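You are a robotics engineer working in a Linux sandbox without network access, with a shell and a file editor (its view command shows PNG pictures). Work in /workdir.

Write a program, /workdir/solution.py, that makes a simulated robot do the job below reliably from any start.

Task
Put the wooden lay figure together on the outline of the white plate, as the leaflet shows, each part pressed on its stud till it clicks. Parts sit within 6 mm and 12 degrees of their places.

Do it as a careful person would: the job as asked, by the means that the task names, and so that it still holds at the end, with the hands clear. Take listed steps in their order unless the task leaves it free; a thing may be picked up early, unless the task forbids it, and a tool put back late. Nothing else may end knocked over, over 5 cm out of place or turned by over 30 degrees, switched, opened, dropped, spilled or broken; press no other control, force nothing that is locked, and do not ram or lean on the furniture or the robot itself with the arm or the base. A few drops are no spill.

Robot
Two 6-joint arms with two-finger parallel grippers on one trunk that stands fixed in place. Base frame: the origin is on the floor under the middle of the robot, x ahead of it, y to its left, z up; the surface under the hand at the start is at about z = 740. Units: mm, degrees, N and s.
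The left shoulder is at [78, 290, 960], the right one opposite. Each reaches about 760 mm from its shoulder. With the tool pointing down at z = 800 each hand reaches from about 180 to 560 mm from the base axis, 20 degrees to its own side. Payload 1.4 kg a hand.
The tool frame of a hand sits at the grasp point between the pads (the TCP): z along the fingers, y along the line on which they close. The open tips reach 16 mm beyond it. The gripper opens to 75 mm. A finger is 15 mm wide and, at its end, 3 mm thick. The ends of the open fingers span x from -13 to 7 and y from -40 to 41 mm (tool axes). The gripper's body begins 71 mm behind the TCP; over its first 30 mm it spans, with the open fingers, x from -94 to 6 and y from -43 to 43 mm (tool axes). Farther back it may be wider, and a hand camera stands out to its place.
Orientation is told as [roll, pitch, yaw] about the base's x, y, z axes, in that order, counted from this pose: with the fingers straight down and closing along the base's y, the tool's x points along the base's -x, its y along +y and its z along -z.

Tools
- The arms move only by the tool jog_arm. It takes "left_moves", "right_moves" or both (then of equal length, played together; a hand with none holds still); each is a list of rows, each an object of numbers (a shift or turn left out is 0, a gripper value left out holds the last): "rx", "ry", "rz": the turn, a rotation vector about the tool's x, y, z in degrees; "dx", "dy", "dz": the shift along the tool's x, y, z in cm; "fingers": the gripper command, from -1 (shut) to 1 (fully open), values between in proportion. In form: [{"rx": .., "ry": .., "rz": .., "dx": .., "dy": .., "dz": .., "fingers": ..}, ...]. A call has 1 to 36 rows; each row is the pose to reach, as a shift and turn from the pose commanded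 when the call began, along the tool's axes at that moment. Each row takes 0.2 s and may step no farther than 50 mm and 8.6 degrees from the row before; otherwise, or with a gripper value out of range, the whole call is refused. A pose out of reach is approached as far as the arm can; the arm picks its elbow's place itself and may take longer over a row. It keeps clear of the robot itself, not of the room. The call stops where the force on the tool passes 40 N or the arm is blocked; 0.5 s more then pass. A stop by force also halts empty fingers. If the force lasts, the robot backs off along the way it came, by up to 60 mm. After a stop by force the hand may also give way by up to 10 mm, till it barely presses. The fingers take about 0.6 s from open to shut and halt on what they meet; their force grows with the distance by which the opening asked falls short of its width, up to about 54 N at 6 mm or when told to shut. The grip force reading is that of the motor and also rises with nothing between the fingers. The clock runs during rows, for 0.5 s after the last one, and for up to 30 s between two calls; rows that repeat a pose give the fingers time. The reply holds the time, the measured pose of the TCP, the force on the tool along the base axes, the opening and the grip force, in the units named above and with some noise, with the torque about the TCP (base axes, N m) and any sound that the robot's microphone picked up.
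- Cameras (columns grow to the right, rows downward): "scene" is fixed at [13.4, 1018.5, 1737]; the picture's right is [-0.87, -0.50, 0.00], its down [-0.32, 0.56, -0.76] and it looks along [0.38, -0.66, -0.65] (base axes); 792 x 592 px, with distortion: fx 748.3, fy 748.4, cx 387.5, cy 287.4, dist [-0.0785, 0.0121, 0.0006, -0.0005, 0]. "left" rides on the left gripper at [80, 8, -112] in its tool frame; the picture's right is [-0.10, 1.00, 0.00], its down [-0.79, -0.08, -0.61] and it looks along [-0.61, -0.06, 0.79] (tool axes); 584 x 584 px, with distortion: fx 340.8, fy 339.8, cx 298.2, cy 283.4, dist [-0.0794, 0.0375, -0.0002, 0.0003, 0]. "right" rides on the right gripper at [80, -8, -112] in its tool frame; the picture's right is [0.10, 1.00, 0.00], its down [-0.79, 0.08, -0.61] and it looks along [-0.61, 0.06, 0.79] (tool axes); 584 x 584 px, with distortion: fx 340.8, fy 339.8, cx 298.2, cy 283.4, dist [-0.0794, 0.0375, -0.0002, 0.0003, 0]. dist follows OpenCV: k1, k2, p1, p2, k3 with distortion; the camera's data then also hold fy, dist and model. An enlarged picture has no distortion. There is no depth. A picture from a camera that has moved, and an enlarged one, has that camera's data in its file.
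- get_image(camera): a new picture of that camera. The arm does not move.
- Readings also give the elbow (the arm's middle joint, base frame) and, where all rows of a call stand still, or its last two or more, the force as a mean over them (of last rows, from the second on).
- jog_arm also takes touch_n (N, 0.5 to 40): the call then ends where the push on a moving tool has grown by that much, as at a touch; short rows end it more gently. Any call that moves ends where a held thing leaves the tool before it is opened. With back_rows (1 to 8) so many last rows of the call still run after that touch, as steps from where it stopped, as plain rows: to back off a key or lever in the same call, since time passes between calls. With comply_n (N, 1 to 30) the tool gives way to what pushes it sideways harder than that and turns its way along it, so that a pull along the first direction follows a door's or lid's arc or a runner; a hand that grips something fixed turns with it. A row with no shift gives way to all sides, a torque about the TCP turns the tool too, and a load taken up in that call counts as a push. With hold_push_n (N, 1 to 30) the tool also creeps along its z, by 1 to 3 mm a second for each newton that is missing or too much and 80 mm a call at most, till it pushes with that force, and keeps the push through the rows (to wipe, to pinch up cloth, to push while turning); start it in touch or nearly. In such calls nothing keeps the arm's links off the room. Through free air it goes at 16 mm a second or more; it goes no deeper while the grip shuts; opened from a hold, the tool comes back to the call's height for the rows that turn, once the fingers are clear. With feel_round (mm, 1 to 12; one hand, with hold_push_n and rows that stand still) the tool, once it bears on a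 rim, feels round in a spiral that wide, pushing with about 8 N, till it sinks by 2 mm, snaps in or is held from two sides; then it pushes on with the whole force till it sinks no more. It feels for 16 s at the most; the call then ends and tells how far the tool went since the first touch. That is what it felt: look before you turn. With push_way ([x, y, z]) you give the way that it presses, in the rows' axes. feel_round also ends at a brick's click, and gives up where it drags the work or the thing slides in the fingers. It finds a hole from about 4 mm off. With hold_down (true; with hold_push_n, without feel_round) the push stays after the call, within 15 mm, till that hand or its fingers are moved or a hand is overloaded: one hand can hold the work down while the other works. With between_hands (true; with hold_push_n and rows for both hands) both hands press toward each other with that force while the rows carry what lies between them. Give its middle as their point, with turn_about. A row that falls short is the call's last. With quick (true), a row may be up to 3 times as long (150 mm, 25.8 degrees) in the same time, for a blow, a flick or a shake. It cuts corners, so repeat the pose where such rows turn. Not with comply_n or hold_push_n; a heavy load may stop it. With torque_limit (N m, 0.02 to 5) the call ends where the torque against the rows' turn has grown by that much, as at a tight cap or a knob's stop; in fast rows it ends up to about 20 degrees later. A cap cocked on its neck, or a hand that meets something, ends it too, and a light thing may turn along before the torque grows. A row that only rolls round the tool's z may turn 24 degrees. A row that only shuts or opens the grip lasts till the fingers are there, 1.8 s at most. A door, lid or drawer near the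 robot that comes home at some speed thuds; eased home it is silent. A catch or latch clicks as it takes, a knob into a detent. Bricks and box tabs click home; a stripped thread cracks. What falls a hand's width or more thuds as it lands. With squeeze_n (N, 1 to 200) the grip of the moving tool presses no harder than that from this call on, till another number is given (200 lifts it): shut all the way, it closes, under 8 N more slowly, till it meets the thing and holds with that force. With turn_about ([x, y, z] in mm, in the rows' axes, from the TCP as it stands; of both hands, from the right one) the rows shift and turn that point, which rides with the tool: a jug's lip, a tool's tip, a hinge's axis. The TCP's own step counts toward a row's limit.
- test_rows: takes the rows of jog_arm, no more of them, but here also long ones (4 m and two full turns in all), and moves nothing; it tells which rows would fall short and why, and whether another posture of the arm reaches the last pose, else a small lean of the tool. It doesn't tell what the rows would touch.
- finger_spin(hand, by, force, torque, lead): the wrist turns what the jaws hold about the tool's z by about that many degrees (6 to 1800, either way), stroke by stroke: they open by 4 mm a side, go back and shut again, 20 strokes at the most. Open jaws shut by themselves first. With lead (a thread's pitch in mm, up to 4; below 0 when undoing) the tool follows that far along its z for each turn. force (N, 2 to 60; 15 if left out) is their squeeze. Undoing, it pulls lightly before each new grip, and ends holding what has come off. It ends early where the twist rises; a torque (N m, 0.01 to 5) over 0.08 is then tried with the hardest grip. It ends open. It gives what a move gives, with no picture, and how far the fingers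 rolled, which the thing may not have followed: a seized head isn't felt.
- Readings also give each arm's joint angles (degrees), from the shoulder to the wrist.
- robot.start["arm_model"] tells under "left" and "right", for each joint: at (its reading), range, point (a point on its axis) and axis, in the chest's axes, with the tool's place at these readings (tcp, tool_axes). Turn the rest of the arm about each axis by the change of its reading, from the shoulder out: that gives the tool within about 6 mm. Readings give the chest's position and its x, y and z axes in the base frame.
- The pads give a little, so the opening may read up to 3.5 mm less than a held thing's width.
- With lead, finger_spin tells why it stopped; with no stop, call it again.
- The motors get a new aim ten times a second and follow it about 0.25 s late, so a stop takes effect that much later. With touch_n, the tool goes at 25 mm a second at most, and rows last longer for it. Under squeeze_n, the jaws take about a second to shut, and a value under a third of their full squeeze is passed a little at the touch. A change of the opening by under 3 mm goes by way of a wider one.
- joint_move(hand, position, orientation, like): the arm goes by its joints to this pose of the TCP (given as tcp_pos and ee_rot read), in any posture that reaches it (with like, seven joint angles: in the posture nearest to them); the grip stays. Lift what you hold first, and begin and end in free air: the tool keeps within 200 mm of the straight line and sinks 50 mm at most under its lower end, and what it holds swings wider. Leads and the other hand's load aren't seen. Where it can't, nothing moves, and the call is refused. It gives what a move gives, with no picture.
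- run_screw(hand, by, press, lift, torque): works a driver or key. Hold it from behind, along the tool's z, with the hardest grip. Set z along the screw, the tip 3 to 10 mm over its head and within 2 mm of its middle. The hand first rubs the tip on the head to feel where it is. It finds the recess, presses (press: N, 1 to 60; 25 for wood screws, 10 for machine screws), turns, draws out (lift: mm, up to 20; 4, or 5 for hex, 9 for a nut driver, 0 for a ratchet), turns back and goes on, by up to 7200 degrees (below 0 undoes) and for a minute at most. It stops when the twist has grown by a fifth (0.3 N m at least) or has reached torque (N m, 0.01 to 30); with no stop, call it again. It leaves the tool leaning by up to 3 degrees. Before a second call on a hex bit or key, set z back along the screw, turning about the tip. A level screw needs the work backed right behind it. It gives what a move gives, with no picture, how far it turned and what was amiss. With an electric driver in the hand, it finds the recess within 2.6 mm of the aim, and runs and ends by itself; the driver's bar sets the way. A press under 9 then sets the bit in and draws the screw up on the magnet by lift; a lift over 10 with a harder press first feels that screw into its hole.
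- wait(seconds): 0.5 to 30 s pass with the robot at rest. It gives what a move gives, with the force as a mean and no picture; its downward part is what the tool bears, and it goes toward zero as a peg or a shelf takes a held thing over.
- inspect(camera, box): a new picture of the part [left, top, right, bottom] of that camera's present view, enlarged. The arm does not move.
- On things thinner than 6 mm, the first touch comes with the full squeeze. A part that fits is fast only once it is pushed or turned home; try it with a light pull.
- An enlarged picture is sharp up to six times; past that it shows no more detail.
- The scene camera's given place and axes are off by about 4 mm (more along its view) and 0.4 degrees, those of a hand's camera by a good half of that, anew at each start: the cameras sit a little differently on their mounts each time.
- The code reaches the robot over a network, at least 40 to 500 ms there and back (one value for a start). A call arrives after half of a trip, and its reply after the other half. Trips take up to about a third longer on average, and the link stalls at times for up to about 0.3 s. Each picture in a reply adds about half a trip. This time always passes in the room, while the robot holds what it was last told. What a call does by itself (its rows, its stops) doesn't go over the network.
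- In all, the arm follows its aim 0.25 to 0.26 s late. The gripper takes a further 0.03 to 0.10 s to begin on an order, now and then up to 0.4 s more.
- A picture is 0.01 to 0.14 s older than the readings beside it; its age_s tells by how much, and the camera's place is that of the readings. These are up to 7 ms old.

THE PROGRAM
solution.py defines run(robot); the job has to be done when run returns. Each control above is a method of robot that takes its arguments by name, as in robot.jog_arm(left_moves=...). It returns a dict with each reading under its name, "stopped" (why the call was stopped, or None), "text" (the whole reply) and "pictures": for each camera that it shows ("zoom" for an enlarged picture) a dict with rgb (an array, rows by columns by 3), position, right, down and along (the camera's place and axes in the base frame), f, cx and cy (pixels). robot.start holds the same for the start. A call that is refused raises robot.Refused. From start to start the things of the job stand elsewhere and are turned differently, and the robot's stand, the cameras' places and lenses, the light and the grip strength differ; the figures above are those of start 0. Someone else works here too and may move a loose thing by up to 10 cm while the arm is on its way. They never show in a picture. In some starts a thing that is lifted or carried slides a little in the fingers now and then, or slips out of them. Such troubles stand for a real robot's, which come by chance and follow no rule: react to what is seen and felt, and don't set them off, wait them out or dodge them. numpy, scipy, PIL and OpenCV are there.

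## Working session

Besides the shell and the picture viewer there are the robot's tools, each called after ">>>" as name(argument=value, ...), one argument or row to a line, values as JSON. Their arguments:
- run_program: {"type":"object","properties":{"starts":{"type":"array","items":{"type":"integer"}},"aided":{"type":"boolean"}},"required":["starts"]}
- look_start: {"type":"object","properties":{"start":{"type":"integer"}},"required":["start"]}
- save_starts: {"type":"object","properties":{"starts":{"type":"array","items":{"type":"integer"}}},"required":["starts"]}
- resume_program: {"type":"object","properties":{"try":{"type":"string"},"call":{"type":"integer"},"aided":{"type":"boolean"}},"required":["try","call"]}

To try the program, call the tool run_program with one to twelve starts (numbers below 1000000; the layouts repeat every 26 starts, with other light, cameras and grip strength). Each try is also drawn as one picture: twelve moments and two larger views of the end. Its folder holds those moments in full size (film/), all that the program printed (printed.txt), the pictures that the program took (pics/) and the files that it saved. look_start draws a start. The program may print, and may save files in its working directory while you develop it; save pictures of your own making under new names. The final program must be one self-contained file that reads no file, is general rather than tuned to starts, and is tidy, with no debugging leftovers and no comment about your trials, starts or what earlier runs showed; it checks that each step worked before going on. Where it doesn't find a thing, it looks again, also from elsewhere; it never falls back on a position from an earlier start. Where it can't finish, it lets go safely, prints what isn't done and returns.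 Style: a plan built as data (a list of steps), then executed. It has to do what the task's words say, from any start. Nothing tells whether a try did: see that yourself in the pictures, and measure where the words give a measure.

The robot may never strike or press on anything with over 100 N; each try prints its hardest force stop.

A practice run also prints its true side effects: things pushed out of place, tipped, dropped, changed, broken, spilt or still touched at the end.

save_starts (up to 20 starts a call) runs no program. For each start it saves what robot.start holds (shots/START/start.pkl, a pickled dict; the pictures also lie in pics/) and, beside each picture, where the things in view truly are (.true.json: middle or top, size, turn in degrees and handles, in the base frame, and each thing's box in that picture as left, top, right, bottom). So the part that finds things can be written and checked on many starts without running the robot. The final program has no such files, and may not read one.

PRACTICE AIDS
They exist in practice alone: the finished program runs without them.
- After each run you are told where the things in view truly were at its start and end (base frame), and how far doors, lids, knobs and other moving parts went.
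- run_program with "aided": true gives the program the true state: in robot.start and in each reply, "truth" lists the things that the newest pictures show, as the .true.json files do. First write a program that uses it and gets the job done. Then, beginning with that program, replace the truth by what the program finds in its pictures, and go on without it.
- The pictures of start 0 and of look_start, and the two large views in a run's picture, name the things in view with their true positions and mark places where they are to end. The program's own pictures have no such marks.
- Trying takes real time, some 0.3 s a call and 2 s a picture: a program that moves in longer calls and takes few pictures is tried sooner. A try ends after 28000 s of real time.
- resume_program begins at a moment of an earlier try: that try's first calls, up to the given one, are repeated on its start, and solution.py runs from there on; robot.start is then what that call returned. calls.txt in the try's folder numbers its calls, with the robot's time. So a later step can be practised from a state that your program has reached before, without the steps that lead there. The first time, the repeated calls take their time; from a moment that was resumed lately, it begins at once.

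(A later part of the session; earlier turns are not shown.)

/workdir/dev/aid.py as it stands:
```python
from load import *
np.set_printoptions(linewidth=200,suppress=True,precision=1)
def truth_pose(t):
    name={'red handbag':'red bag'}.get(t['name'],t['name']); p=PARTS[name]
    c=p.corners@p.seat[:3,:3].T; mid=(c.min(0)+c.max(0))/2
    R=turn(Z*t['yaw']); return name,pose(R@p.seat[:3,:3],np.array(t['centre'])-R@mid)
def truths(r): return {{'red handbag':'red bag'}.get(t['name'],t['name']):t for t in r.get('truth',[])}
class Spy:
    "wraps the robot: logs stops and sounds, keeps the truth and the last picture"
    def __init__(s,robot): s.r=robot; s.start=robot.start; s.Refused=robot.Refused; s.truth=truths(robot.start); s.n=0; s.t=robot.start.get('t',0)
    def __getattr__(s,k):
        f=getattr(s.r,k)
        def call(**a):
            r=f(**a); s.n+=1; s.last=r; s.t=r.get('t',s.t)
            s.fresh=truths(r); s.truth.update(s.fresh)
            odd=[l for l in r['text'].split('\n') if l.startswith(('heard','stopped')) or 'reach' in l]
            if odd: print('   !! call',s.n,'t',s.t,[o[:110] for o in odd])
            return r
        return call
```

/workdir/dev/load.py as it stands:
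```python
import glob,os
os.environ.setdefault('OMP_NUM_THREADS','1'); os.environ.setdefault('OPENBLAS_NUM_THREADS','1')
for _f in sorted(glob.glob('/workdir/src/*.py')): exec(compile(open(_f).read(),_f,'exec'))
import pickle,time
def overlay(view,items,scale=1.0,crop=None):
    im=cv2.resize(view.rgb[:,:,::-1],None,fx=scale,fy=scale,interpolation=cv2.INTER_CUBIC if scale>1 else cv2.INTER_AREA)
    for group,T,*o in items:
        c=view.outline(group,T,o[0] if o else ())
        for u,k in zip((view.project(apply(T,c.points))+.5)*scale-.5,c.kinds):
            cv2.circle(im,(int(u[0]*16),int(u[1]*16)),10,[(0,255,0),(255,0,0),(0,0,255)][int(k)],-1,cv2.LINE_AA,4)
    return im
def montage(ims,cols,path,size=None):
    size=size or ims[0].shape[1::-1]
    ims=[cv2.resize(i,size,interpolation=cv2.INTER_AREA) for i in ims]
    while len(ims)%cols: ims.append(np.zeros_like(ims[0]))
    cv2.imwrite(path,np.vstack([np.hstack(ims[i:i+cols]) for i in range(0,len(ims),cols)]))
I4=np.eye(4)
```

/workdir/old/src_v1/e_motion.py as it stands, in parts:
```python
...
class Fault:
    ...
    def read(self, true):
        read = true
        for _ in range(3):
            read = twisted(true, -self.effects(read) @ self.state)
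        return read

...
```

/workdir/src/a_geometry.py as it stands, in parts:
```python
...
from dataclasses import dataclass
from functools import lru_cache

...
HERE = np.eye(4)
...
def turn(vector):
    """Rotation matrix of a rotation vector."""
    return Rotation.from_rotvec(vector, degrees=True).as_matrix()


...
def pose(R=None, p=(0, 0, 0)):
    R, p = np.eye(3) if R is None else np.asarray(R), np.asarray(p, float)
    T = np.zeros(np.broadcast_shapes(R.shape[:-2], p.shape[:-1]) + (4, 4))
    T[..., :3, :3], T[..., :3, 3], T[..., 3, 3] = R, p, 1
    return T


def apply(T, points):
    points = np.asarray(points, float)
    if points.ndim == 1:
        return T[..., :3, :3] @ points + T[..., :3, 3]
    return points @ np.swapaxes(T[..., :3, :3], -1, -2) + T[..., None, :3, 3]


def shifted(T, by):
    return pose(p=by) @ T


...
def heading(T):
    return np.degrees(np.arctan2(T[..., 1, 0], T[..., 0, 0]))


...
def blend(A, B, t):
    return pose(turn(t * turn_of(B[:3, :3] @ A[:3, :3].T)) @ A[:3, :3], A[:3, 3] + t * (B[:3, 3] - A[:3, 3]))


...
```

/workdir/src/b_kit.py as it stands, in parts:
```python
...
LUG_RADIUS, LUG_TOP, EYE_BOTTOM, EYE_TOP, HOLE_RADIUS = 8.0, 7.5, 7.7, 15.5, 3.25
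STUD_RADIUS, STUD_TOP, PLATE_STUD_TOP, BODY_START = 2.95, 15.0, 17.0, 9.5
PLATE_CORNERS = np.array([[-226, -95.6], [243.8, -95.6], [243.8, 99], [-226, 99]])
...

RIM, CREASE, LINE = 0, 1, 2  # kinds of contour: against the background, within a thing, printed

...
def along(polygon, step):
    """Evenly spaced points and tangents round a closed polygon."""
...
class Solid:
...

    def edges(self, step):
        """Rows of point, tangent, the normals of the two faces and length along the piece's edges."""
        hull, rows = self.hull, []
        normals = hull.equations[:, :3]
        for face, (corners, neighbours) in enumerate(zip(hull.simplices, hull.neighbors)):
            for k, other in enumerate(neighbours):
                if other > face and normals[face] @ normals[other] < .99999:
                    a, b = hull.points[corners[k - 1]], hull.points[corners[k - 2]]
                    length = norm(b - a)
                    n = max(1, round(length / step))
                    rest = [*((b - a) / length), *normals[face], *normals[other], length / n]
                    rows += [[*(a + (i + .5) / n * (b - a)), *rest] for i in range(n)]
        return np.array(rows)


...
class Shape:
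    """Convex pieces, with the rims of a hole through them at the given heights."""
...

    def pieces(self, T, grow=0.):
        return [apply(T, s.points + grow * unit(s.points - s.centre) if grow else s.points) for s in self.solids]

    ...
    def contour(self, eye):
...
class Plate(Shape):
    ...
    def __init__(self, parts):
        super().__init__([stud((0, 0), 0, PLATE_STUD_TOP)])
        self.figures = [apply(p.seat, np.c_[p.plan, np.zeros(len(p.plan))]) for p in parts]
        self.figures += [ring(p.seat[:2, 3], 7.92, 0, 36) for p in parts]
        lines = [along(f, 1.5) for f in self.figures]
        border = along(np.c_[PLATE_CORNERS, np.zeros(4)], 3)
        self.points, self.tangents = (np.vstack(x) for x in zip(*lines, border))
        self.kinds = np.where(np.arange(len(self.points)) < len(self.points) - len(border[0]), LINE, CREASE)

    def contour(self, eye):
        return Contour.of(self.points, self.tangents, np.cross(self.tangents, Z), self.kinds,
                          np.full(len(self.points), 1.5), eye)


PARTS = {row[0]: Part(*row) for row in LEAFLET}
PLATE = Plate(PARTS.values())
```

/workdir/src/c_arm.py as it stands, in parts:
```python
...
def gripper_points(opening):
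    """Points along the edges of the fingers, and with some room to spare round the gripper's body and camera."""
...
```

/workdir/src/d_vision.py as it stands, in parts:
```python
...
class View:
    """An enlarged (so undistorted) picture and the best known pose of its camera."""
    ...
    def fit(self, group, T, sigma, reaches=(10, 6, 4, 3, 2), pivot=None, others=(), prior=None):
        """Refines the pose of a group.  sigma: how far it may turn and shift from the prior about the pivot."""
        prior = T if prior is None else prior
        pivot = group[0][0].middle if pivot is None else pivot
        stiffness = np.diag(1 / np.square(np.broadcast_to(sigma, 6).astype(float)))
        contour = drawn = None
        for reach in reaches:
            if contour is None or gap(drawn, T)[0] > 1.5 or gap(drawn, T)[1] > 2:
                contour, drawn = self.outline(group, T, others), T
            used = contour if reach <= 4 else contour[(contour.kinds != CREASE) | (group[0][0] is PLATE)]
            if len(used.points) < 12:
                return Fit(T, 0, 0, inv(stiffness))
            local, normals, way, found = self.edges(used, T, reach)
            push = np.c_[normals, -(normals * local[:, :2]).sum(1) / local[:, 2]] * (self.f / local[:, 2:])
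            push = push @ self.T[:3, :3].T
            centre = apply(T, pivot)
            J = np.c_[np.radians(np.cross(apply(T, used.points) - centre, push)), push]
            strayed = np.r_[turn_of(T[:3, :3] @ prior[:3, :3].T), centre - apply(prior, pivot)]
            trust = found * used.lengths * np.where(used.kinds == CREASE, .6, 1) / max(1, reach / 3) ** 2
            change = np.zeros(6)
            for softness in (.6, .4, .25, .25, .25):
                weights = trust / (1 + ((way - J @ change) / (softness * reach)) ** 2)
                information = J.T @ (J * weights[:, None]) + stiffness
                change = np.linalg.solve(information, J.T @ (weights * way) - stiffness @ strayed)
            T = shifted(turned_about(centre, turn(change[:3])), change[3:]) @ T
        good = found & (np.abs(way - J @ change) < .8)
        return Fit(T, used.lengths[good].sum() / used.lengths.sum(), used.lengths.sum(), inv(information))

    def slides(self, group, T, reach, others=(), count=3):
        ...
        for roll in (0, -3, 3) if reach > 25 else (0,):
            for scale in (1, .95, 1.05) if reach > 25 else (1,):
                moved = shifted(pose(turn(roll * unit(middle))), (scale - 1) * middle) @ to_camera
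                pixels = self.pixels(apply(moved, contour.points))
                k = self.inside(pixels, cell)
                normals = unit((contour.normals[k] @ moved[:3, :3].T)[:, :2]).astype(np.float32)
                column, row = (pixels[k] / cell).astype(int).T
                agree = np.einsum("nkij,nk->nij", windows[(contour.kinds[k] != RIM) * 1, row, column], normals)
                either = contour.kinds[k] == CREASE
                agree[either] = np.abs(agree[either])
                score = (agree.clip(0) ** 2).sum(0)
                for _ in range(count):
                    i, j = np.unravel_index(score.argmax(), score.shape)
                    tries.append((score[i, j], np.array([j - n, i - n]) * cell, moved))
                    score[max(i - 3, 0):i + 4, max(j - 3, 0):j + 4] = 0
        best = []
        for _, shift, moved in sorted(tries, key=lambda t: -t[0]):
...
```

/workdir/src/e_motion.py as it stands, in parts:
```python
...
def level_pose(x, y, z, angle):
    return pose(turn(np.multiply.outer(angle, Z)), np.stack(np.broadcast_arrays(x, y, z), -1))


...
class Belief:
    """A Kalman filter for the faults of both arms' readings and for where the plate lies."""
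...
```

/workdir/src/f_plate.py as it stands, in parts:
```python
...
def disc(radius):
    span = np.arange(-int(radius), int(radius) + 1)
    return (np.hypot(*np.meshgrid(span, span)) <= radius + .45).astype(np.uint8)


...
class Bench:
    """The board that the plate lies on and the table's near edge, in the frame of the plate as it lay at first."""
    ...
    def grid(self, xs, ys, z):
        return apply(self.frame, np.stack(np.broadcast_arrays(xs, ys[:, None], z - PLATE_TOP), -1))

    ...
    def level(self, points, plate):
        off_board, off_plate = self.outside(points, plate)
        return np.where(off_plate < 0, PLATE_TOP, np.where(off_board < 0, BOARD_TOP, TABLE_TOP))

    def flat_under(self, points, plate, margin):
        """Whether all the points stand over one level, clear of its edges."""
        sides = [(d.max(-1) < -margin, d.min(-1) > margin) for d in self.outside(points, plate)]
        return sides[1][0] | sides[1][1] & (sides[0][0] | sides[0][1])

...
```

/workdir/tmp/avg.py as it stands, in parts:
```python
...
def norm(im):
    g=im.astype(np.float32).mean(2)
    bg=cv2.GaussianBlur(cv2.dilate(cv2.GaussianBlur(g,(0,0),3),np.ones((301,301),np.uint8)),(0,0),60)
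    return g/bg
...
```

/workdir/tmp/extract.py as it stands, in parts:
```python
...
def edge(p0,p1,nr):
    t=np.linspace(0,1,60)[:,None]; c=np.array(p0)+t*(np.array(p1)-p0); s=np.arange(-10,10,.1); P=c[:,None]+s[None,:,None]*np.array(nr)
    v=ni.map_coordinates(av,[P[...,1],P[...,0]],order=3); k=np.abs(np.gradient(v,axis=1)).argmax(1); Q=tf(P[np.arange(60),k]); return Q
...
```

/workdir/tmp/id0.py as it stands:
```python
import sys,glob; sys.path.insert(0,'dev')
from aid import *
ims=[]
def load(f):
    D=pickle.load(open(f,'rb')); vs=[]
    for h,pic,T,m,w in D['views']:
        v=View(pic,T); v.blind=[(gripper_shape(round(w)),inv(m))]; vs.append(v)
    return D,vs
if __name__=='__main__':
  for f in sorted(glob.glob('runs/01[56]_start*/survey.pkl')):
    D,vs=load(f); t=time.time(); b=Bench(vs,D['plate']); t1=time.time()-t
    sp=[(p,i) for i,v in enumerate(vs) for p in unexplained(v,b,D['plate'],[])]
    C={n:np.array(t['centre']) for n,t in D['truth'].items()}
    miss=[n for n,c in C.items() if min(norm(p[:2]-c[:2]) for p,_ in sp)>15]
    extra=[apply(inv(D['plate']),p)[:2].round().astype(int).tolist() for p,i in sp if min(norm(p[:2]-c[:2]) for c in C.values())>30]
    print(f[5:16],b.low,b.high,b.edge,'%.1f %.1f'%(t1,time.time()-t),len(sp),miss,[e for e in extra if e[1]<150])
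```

View /workdir/tmp/p2.png

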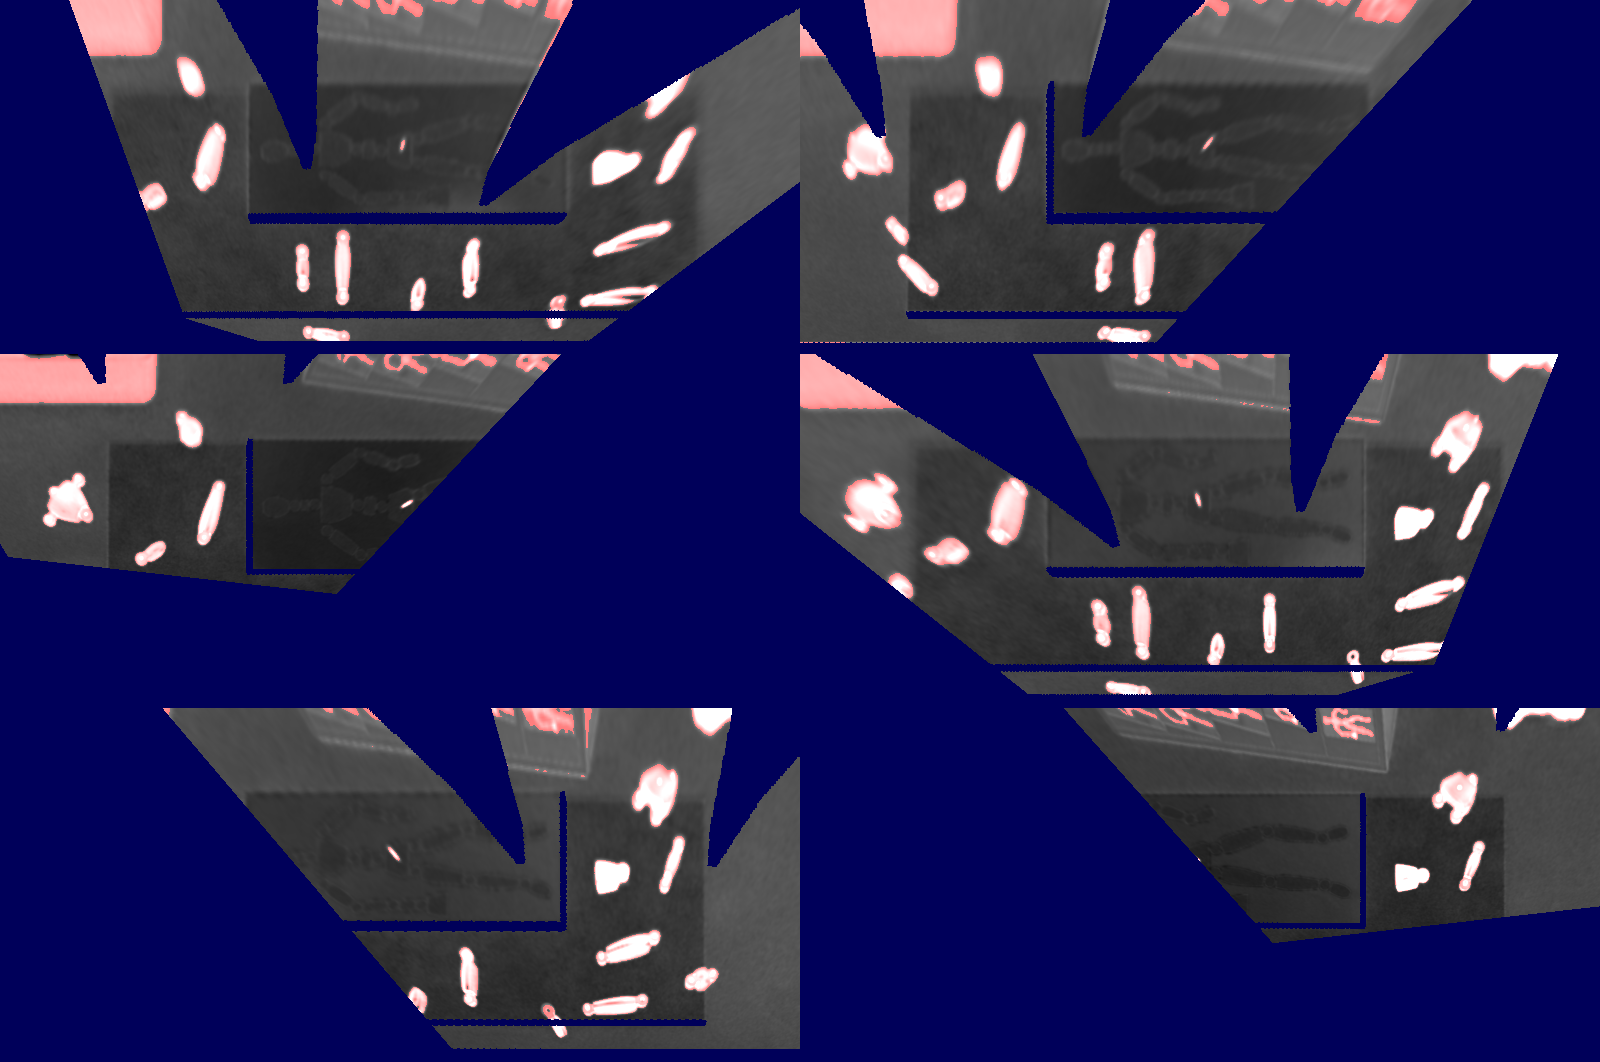

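```bash
cd /workdir; python - <<'E'
s=open('/workdir/src/b_kit.py').read()
s=s.replace("RIM, CREASE, LINE = 0, 1, 2  # kinds of contour: against the background, within a thing, printed",
"RIM, CREASE, LINE, BORDER = range(4)  # kinds of contour: against the background, within a part, printed, the plate's edge")
s=s.replace("len(border[0]), LINE, CREASE)","len(border[0]), LINE, BORDER)")
s=s.replace('''    def edges(self, step):''','''    def skin(self, density=3):
        """Points strewn over the surface, so many to the square mm."""
        a, b, c = np.moveaxis(self.hull.points[self.hull.simplices], 1, 0)
        k = np.repeat(np.arange(len(a)), np.ceil(density * norm(np.cross(b - a, c - a), axis=1) / 2).astype(int))
        weights = np.random.default_rng(0).dirichlet([1, 1, 1], len(k)).T[..., None]
        return np.vstack([self.points, weights[0] * a[k] + weights[1] * b[k] + weights[2] * c[k]])

    def edges(self, step):''')
s=s.replace('''    def pieces(self, T''','''    @cached_property
    def skin(self):
        return np.vstack([s.skin() for s in self.solids])

    def pieces(self, T''')
open('/workdir/src/b_kit.py','w').write(s)
s=open('/workdir/src/a_geometry.py').read()
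s=s.replace("from functools import lru_cache","from functools import cached_property, lru_cache")
open('/workdir/src/a_geometry.py','w').write(s)
s=open('/workdir/src/d_vision.py').read()
s=s.replace("contour[(contour.kinds != CREASE) | (group[0][0] is PLATE)]","contour[contour.kinds != CREASE]")
s=s.replace("either = contour.kinds[k] == CREASE","either = contour.kinds[k] == BORDER")
open('/workdir/src/d_vision.py','w').write(s)
s=open('/workdir/dev/load.py').read()
s=s.replace("(0,0,255)][int(k)]","(0,0,255),(255,0,255)][int(k)]")
open('/workdir/dev/load.py','w').write(s)
E
cat > src/h_grasp.py <<'E'


# ------------------------------------------------------------------------------------------- choosing grasps

ROOMS = np.array([0, 1, 2, 3.5, 5, 8])  # free room round the fingers
ROOM_COST = np.array([np.inf, 6, 2.5, 1, .3, 0])
GAPS = np.array([2.5, 4.5, 8])  # between each finger and the part when the gripper is opened for it
LEANS = np.array([-38, -30, -20, -10, 0, 10, 20, 30, 40, 50])  # about the closing line; above 0 the camera goes down
REGRASP_COST = 7.


class Relief:
    """The heights of things, mm by mm, and how much room points have above them."""

    def __init__(self, low, high, floor):
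        self.low = np.array(low)
        self.heights = np.full((np.array(high) - self.low)[::-1], floor, np.float32)

    def cells(self, points):
        columns, rows = np.moveaxis((points[..., :2] - self.low + .5).astype(int), -1, 0)
        return rows.clip(0, self.heights.shape[0] - 1), columns.clip(0, self.heights.shape[1] - 1)

    def add_slab(self, corners):
        mask = cv2.fillConvexPoly(np.zeros(self.heights.shape, np.uint8), np.c_[self.cells(corners)[::-1]].astype(np.int32), 1)
        np.maximum(self.heights, corners[0, 2], out=self.heights, where=mask > 0)

    def add(self, shape, T):
        points = apply(T, shape.skin)
        np.maximum.at(self.heights, self.cells(points), points[:, 2].astype(np.float32))

    @cached_property
    def widened(self):
        return [cv2.dilate(self.heights, disc(room)) for room in ROOMS[1:]]

    def room(self, points, above=1.2):
        """For each set of points, which of ROOMS is free round all of them."""
        cells = self.cells(points)
        return sum((points[..., 2] - above > heights[cells]).all(-1) for heights in self.widened)


def relief_of(bench, plate, things):
    relief = Relief((100, -950), (1150, 950), TABLE_TOP)

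    def slab(T, low, high, z):
        relief.add_slab(apply(T, np.array([[*low, z], [high[0], low[1], z], [*high, z], [low[0], high[1], z]])))

    slab(bench.frame, bench.low, bench.high, BOARD_TOP - PLATE_TOP)
    slab(plate, PLATE_CORNERS[0], PLATE_CORNERS[2], 0)
    for back in range(0, 100, 20):  # the leaflet stands behind the plate and leans back
        slab(bench.frame, (PLATE_CORNERS[0, 0], bench.high[1] + 18 + back), (PLATE_CORNERS[2, 0], 400), 30 + 2.6 * back)
    for shape, T in [(PLATE, plate)] + things:
        relief.add(shape, T)
    return relief


def pinch(at, yaw, lean):
    """The tool with its lowest tip at the height of a point, and the end of its pads centred on it."""
    R = turn(yaw * Z) @ turn(-lean * Y) @ DOWN
    edges = np.array([[FINGER[0, 1], 0, FINGER[0, 0]], [FINGER[1, 1], 0, FINGER[1, 0]], [FINGER[1, 2], 0, FINGER[1, 0]],
                      [FINGER[0, 2], 0, FINGER[0, 0]]], float)
    rim = along(edges, .5)[0] @ R.T
    end = rim[rim[:, 2] < rim[:, 2].min() + 4.5]
    return pose(R, np.array(at) - [*(end[:, :2].min(0) + end[:, :2].max(0)) / 2, end[:, 2].min()])


@dataclass
class Grasps:
    T: np.ndarray  # the tool in the part's frame
    width: np.ndarray
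    cost: np.ndarray
    seat_cost: np.ndarray  # on top of that, for pressing the part on with this grasp
    room: np.ndarray  # that the part itself leaves, for each of GAPS

    def __getitem__(self, k):
        return Grasps(*(field[k] for field in vars(self).values()))

    @cached_property
    def points(self):
        return np.array([[apply(T, gripper_points(min(round(width + 2 * g, 1), FULL_OPENING))) for g in GAPS]
                         for T, width in zip(self.T, self.width)])

    @staticmethod
    def at(shape, sites, T=HERE, floor=0.):
        """The grasps that a shape at the pose T leaves room for.  A site: point, yaw, width, cost, cost for seating."""
        rows = [(inv(T) @ pinch(at, yaw + flip, lean), width, cost + (lean / 30) ** 2, seat + (max(lean - 15, 0) / 15) ** 2)
                for at, yaw, width, cost, seat in sites for flip in (0, 180) for lean in LEANS]
        grasps = Grasps(*map(np.array, zip(*rows)), np.zeros((len(rows), len(GAPS)), int))
        own = Relief(T[:2, 3].astype(int) - 160, T[:2, 3].astype(int) + 160, floor)
        own.add(shape, T)
        grasps.room = own.room(apply(T, grasps.points))
        return grasps[grasps.room.max(1) > 0]

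    def rate(self, arm, T, relief, gaps=slice(None)):
        """The cost of each grasp on the part at the pose T, and the opening to come with."""
        cost, opening = reach_cost(arm.slack(T @ self.T)), np.zeros(len(self.T))
        k = np.flatnonzero(np.isfinite(cost))
        rooms = np.minimum(relief.room(apply(T, self.points[k][:, gaps])), self.room[k][:, gaps])
        cost[k] += ROOM_COST[rooms.max(1)]
        opening[k] = np.minimum(self.width[k] + 2 * GAPS[gaps][rooms.argmax(1)], FULL_OPENING)
        return cost, opening

    def rate_seat(self, arm, T, relief):
        """The cost of pressing the part on at the pose T with each grasp, and the opening to let go with."""
        points = apply(T, self.points[:, :2])
        rooms = np.minimum(relief.room(points), self.room[:, :2] + 2)
        slack = np.minimum(arm.slack(T @ self.T), arm.slack(shifted(T @ self.T, 15 * Z)))
        cost = self.seat_cost + 2 * reach_cost(slack - 1) + .7 * ROOM_COST[rooms[:, 0]]
        return cost, self.width + 2 * np.where(rooms[:, 1] > 1, GAPS[1], GAPS[0])


def reach_cost(slack):
    return np.where(slack > 2.5, (17 - slack).clip(0) ** 2 / 25, np.inf)


@lru_cache(maxsize=None)
def grasps_of(part):
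    """Where an upright part can be held: across its body, by its eye, a lug or a stud, or lengthwise."""
    never, sites = np.inf, []
    if part.kind == "pelvis":
        sites += [((6, 0, z), 0, 54, extra, 0) for z, extra in ((3.5, 0), (7, 1))]
    else:
        xs, widths = part.plan[:8:-1].T
        slopes = np.abs(np.gradient(widths, xs))
        for k in {widths[:7].argmax(), *(i for i in (2, 4, 6) if slopes[i] < .22)}:
            width = 2 * np.interp(xs[k] + np.array([-4, 0, 4]), xs, widths).max()
            sites += [((xs[k], 0, z), 0, width, 8 * slopes[k] + extra, xs[k] / 25) for z, extra in ((3, 0), (6, 1.2), (9, 4))]
        sites += [((0, 0, 9.4), yaw, 2 * LUG_RADIUS, 2 + abs(yaw) / 20, .5) for yaw in (-30, -15, 0, 15, 30)]
        far = part.length + LUG_RADIUS * bool(part.studs)
        if far + LUG_RADIUS < 62 and len(part.studs) < 2:
            sites.append((((far - LUG_RADIUS) / 2, 0, 3), 90, far + LUG_RADIUS, 3, never))
    for x, y, _ in part.studs:
        towards = np.degrees(np.arctan2(y, x - part.middle[0]))
        sites += [((x, y, 2.6), towards + yaw, 2 * LUG_RADIUS, 3 + abs(yaw) / 20, never) for yaw in (-30, 0, 30)]
        sites += [((x, y, 9.2), towards + yaw, 2 * STUD_RADIUS, 6, never) for yaw in range(-90, 90, 30)]
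    return Grasps.at(part, sites)


def grasps_overturned(part, T):
    """Grasps across a part that lies on its side or its back."""
    points, sites = apply(T, part.skin), []
    floor, axis = points[:, 2].min(), heading(T)
    for x in np.linspace(part.plan[:, 0].min(), part.plan[:, 0].max(), 7)[2:5]:
        frame = level_pose(*apply(T, [x, 0, 8])[:2], floor, axis)
        local = apply(inv(frame), points)
        across = local[np.abs(local[:, 0]) < 7, 1]
        sites += [(apply(frame, [0, (across.min() + across.max()) / 2, z]), axis, np.ptp(across), extra, np.inf)
                  for z, extra in ((3, 1), (5.5, 0)) if np.ptp(across) < 66]
    for x, y, _ in [np.zeros(3)] * (part.kind != "pelvis") if not sites else ():
        sites.append(([*apply(T, [x, y, 11.5])[:2], floor + 3], axis, 2 * LUG_RADIUS, 2, np.inf))
    return Grasps.at(part, sites, T, floor)


def free_spots(part, bench, plate, things, keep_free=None):
    """Poses in which the part could lie flat and clear of the rest, and a cost for each.

    With keep_free, a later pose of the plate, they are off the plate and off its way there.
    """
    taken = Relief((100, -950), (1150, 950), 0)
    for shape, T in [(PLATE, plate)] + things:
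        taken.add(shape, T)
    for share in np.linspace(0, 1, 4) if keep_free is not None else ():
        taken.add_slab(apply(blend(plate, keep_free, share), np.c_[PLATE_CORNERS, np.zeros(4)]))
    distance = cv2.distanceTransform((taken.heights == 0).astype(np.uint8), cv2.DIST_L2, 3)
    middles = bench.grid(np.arange(bench.low[0] - 110, bench.high[0] + 110, 21.), np.arange(bench.low[1] + 15, bench.high[1] - 10, 17.),
                         PLATE_TOP).reshape(-1, 3)
    middles = middles[distance[taken.cells(middles)] > 20]
    turns = turn(np.outer(np.arange(0, 360, 22.5), Z))
    poses = pose(turns, middles[:, None] - turns @ (part.middle * [1, 1, 0])).reshape(-1, 4, 4)
    flat = part.corners[:, :2]
    rim = apply(poses, along(np.c_[flat[ConvexHull(flat).vertices[::4]]] @ np.eye(2, 3), 12)[0])
    room = distance[taken.cells(rim)].min(1)
    good = (room > 13) & bench.flat_under(rim, plate, 7) & (apply(inv(bench.frame), rim)[..., 1].min(1) > bench.edge + 45)
    poses[:, 2, 3] = bench.level(rim[:, 0], plate)
    return poses[good], (32 - room[good]).clip(0) / 8


def best_spot(spots, relief, first, second):
    """The cheapest spot to put a part on with one of the first grasps, for taking it up with one of the second.

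    Each of the two is a list of arm, grasps and their costs.  Gives the total cost, the spot, and the first
    grasp as its arm, index and opening.
    """
    poses, bound = spots[0], spots[1].copy()
    for choices in (first, second) if second else (first,):
        bound += np.min([(costs + reach_cost(arm.slack(poses[:, None] @ grasps.T))).min(1) for arm, grasps, costs in choices], axis=0)
    best = np.inf, None, None
    for k in np.argsort(bound)[:120]:
        if bound[k] >= best[0] - .3:
            break
        total, chosen = spots[1][k], []
        for choices in (first, second) if second else (first,):
            rated = [(arm, costs, *grasps.rate(arm, poses[k], relief)) for arm, grasps, costs in choices]
            arm, costs, extra, opening = min(rated, key=lambda r: (r[1] + r[2]).min())
            i = (costs + extra).argmin()
            total += costs[i] + extra[i]
            chosen.append((arm, i, opening[i]))
        if total < best[0]:
            best = total, poses[k], chosen[0]
    return best


def shortlist(arms, grasps, costs, most=36):
    """For each arm that has any, its cheapest grasps with their costs."""
    picks = [np.argsort(c)[:min(most, np.isfinite(c).sum())] for c in costs]
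    return [(arm, grasps[k], c[k]) for arm, c, k in zip(arms, costs, picks) if len(k)]
E
cat > tmp/pl1.py <<'E'
from id0 import *
class Fake:
    def __init__(s): s.start=pickle.load(open('shots/0/start.pkl','rb'))
t=time.time()
for n,p in PARTS.items(): g=grasps_of(p); print(n,len(g.T),np.isfinite(g.seat_cost).sum(),end='; ')
print(time.time()-t)
plates=pickle.load(open('tmp/plates.pkl','rb'))
B=Belief(); arms=[Arm(Fake(),h,B,[]) for h in SIDE]
D,vs=load('runs/016_start7/survey.pkl'); b=Bench(vs,D['plate'])
names=list(PARTS)
for py in (-100,-40,0,50,100):
  for px in (470,490,510,530):
    P=level_pose(px,py,758,-90); b.frame=level_pose(575,py,758,-90); row=[]
    for i,n in enumerate(names):
        r=relief_of(b,P,[(PARTS[m],P@PARTS[m].seat) for m in names[:i]]); g=grasps_of(PARTS[n]); g=g[np.isfinite(g.seat_cost)]
        c=[g.rate_seat(a,P@PARTS[n].seat,r)[0]+g.cost for a in arms]; k=int(np.argmin([x.min() for x in c]))
        row.append('%s%4.1f'%('LR'[k],c[k].min()))
    print(py,px,' '.join(row))
print(time.time()-t)
E
python tmp/pl1.py
```

```text
Traceback (most recent call last):
  File "/workdir/tmp/pl1.py", line 5, in <module>
    for n,p in PARTS.items(): g=grasps_of(p); print(n,len(g.T),np.isfinite(g.seat_cost).sum(),end='; ')
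                                ~~~~~~~~~^^^
  File "/workdir/src/h_grasp.py", line 135, in grasps_of
    return Grasps.at(part, sites)
           ~~~~~~~~~^^^^^^^^^^^^^
  File "/workdir/src/h_grasp.py", line 91, in at
    return grasps[grasps.room.max(1) > 0]
           ~~~~~~^^^^^^^^^^^^^^^^^^^^^^^^
  File "/workdir/src/h_grasp.py", line 75, in __getitem__
    return Grasps(*(field[k] for field in vars(self).values()))
TypeError: Grasps.__init__() takes 6 positional arguments but 7 were given
```

```bash
cd /workdir; python - <<'E'
s=open('/workdir/src/h_grasp.py').read()
a=s.index("    room: np.ndarray  # that"); b=s.index("    def rate(self")
s=s[:a]+'''    points: np.ndarray  # of the gripper, for each of GAPS
    room: np.ndarray  # that the part itself leaves, for each of GAPS

    def __getitem__(self, k):
        return Grasps(*(field[k] for field in vars(self).values()))

    @staticmethod
    def of(shape, rows, T=HERE, floor=0.):
        """Grasps from rows of pose, width and costs, on a shape that lies at the pose T."""
        points = np.array([[apply(row[0], gripper_points(min(round(row[1] + 2 * g, 1), FULL_OPENING))) for g in GAPS]
                           for row in rows], np.float32)
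        own = Relief(T[:2, 3].astype(int) - 160, T[:2, 3].astype(int) + 160, floor)
        own.add(shape, T)
        return Grasps(*map(np.array, zip(*rows)), points, own.room(apply(T, points)))

    @staticmethod
    def at(shape, sites, T=HERE, floor=0.):
        """The grasps that the shape leaves room for.  A site: point, yaw, width, cost and cost for seating."""
        rows = [(inv(T) @ pinch(at, yaw + flip, lean), width, cost + (lean / 30) ** 2, seat + (max(lean - 15, 0) / 15) ** 2)
                for at, yaw, width, cost, seat in sites for flip in (0, 180) for lean in LEANS]
        grasps = Grasps.of(shape, rows, T, floor)
        return grasps[grasps.room.max(1) > 0]

'''+s[b:]
open('/workdir/src/h_grasp.py','w').write(s)
E
python tmp/pl1.py
```

```text
wooden pelvis 87 38; wooden waist 209 161; wooden chest 218 41; wooden neck 403 325; wooden head 126 108; dark thigh 274 237; pale thigh 273 236; dark shin 326 256; pale shin 323 256; dark foot 224 206; pale foot 224 206; dark upper arm 368 314; pale upper arm 368 314; dark forearm 391 320; pale forearm 392 320; dark hand 342 324; pale hand 410 324; red bag 180 162; 1.7781198024749756
-100 470 R 0.7 R 1.4 R 4.4 L 1.4 L 2.2 R 2.1 R 2.1 R 1.9 R 1.9 R 1.8 R 1.8 L 3.3 L 1.3 R 2.4 R 1.3 R 3.3 R 1.5 R 3.2
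-100 490 R 0.7 R 1.5 R 4.8 L 1.4 L 2.2 R 2.1 R 2.1 R 1.9 R 1.9 R 1.8 R 1.8 L 3.3 L 1.3 R 3.3 R 1.3 R 7.1 R 1.5 R 3.2
-100 510 R 0.8 R 2.0 R 4.8 L 1.9 L 2.3 R 2.1 R 2.1 R 1.9 R 1.9 R 1.8 R 1.8 L 3.5 L 1.3 R 5.4 R 1.3 R 7.8 R 1.5 R 3.2
-100 530 R 1.2 R 3.2 R 6.2 L 3.3 L 2.7 R 5.1 R 2.1 R 2.0 R 1.9 R 1.9 R 1.8 L 5.8 R 1.8 R 6.0 R 1.3 R10.3 R 1.5 R 3.2
-40 470 R 0.8 L 1.5 L 4.4 L 1.4 L 2.2 R 2.1 R 2.1 R 1.9 R 1.9 R 1.8 R 1.8 L 1.8 L 1.3 R 3.3 L 1.3 L 6.2 R 1.5 R 3.2
-40 490 R 0.8 L 2.0 L 4.8 L 1.4 L 2.2 R 2.1 R 2.1 R 2.0 R 1.9 R 1.8 R 1.8 L 1.9 L 1.3 R 5.9 L 1.3 L 6.5 R 1.5 R 3.2
-40 510 R 1.3 L 3.4 L 5.2 L 1.4 L 2.2 R 6.1 R 2.1 R 2.5 R 1.9 R 1.8 R 1.8 L 3.3 L 1.3 R 5.9 L 1.4 R10.3 R 1.5 R 3.2
-40 530 R 2.7 R 5.6 L 6.4 L 1.9 L 2.3 R 8.5 R 2.2 R 2.5 R 1.9 R 1.9 R 1.8 L 3.3 L 1.3 R12.6 L 1.4 R13.8 R 1.5 R 3.2
0 470 R 0.8 L 1.4 L 4.4 L 1.4 L 2.2 R 2.1 R 2.1 R 1.9 R 1.9 R 1.8 R 1.8 L 1.7 L 1.3 R 5.9 L 1.3 L 3.6 L 1.5 R 3.2
0 490 L 1.3 L 1.5 L 4.4 L 1.4 L 2.2 R 3.3 R 2.2 R 2.0 R 1.9 R 1.8 R 1.8 L 1.8 L 1.3 R 5.9 L 1.3 L 6.2 R 1.5 R 3.2
0 510 L 2.7 L 2.0 L 4.8 L 1.4 L 2.2 L 6.6 R 2.2 R 2.5 R 1.9 R 1.8 R 1.8 L 2.1 L 1.3 R10.0 L 1.3 L 6.9 R 1.5 R 3.2
0 530 R 3.8 L 3.4 L 5.8 L 1.4 L 2.2 L 6.6 R 2.6 R 3.9 R 1.9 R 5.2 R 1.8 L 3.3 L 1.3 L inf L 1.3 L23.5 R 1.7 R 3.3
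50 470 L 0.8 L 1.4 L 4.4 L 1.4 L 2.2 R 2.5 L 2.2 R 2.0 R 1.9 R 1.8 R 1.8 L 1.4 L 1.3 R 6.9 L 1.3 L 3.6 L 1.5 L 3.2
50 490 L 0.8 L 1.4 L 4.4 L 1.4 L 2.2 L 4.0 R 2.3 R 2.5 R 1.9 R 1.8 R 1.8 L 1.8 L 1.3 R14.3 L 1.3 L 3.6 L 1.5 L 3.2
50 510 L 1.3 L 1.5 L 4.4 L 1.4 L 2.2 L 4.1 L 2.6 R 3.9 R 1.9 R 3.7 R 1.8 L 1.8 L 1.3 L inf L 1.3 L 6.2 L 1.5 L 3.2
50 530 L 2.7 L 1.9 L 4.8 L 1.4 L 2.2 L 6.5 R 3.4 R 5.6 R 2.0 R 5.4 R 1.8 L 2.9 L 1.3 L inf L 1.3 L 8.3 L 1.5 L 3.3
100 470 L 0.7 L 1.4 L 4.4 L 1.4 L 2.2 L 2.2 L 2.1 R 2.5 R 1.9 R 1.8 R 1.8 L 1.4 L 1.3 L 1.7 L 1.3 L 2.2 L 1.5 L 3.2
100 490 L 0.7 L 1.4 L 4.4 L 1.4 L 2.2 L 2.6 L 2.1 R 3.9 R 2.0 R 1.8 R 1.8 L 1.4 L 1.3 L inf L 1.3 L 3.6 L 1.5 L 3.2
100 510 L 0.8 L 1.4 L 4.4 L 1.4 L 2.2 L 2.7 L 2.2 R 4.8 R 2.0 R 6.0 R 1.8 L 1.8 L 1.3 L inf L 1.3 L 3.8 L 1.5 L 3.2
100 530 L 1.3 L 1.4 L 4.4 L 1.4 L 2.2 L 4.1 L 2.5 R 6.8 R 2.5 R 6.1 R 1.8 L 1.8 L 1.3 L inf L 1.3 L 6.2 L 1.5 L 3.2
31.355174779891968
```

```bash
cd /workdir; cat > tmp/fg.py <<'E'
from id0 import *
def tips(w):
    return Shape([np.vstack([[[x,s*(w/2+y),z] for x in (x0,x1) for y in (y0,y1)] for z,x0,x1,y0,y1 in FINGER[:2]]) for s in (-1,1)])
ims=[]
for f in sorted(glob.glob('runs/01[56]_start*/survey.pkl')):
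    D=pickle.load(open(f,'rb')); row=[]
    for h,w,pic,m in D['fingers']:
        v=View(pic,m); sh=tips(w)
        k=sh.edge[:,2]>-11.5; sh.edge,sh.owner,sh.sharp=sh.edge[k],sh.owner[k],sh.sharp[k]*False
        fit=v.fit([(sh,I4)],I4,(.3,.3,.3,3,3,3),(12,8,6,4,3,2,2))
        row.append('%s %.2f %s'%(h[0],fit.share,fit.T[:3,3].round(1)))
        if len(ims)<6: ims.append(overlay(v,[([(sh,I4)],fit.T)]))
    print(f[9:16],*row)
montage(ims,3,'tmp/p0.png')
E
python tmp/fg.py
```

```text
start1/ l 0.83 [-0.9 -1.2  0.9] l 0.85 [ 0.  -1.1 -0.7] r 0.82 [-2.6  1.9 -1.8] r 0.84 [-2.1  1.7 -2.6]
start3/ l 0.89 [ 0.6  0.8 -0.2] l 0.82 [ 0.6  0.8 -0.1] r 0.80 [-1.7 -0.4 -2.4] r 0.80 [-2.  -0.4 -1.9]
start0/ l 0.84 [-1.7 -0.6  0.1] l 0.84 [-1.2 -0.5 -0.8] r 0.48 [ 1.6 -0.4 -3.5] r 0.80 [-2.6  2.5  5. ]
start10 l 0.81 [-2.  -0.6  0.8] l 0.82 [-2.  -0.6  0.8] r 0.82 [ 2.7 -0.3 -1.5] r 0.81 [ 2.6 -0.3 -1.3]
start2/ l 0.82 [-0.4 -0.7 -2. ] l 0.82 [-0.5 -0.7 -1.8] r 0.78 [-1.7  0.6 -2.9] r 0.79 [-1.4  0.6 -3.4]
start5/ l 0.55 [-5.3 -0.2  8.1] l 0.77 [-5.4  0.7  3.8] r 0.80 [-1.9  1.4  1.3] r 0.84 [-1.7  1.3  0.9]
start6/ l 0.85 [-0.2 -1.7  1.8] l 0.85 [ 0.1 -1.6  1.3] r 0.85 [-3.9 -1.   3.5] r 0.86 [-4.2 -0.9  4.1]
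start7/ l 0.79 [-2.7  1.6 -0.8] l 0.82 [-2.3  1.6 -1.4] r 0.82 [-1.3  0.4 -0.1] r 0.85 [-0.8  0.3 -1. ]
start9/ l 0.82 [-2.3 -1.5  0. ] l 0.81 [-1.7 -1.5 -0.9] r 0.83 [ 2.4 -1.  -3.9] r 0.84 [ 2.8 -1.  -4.6]
```

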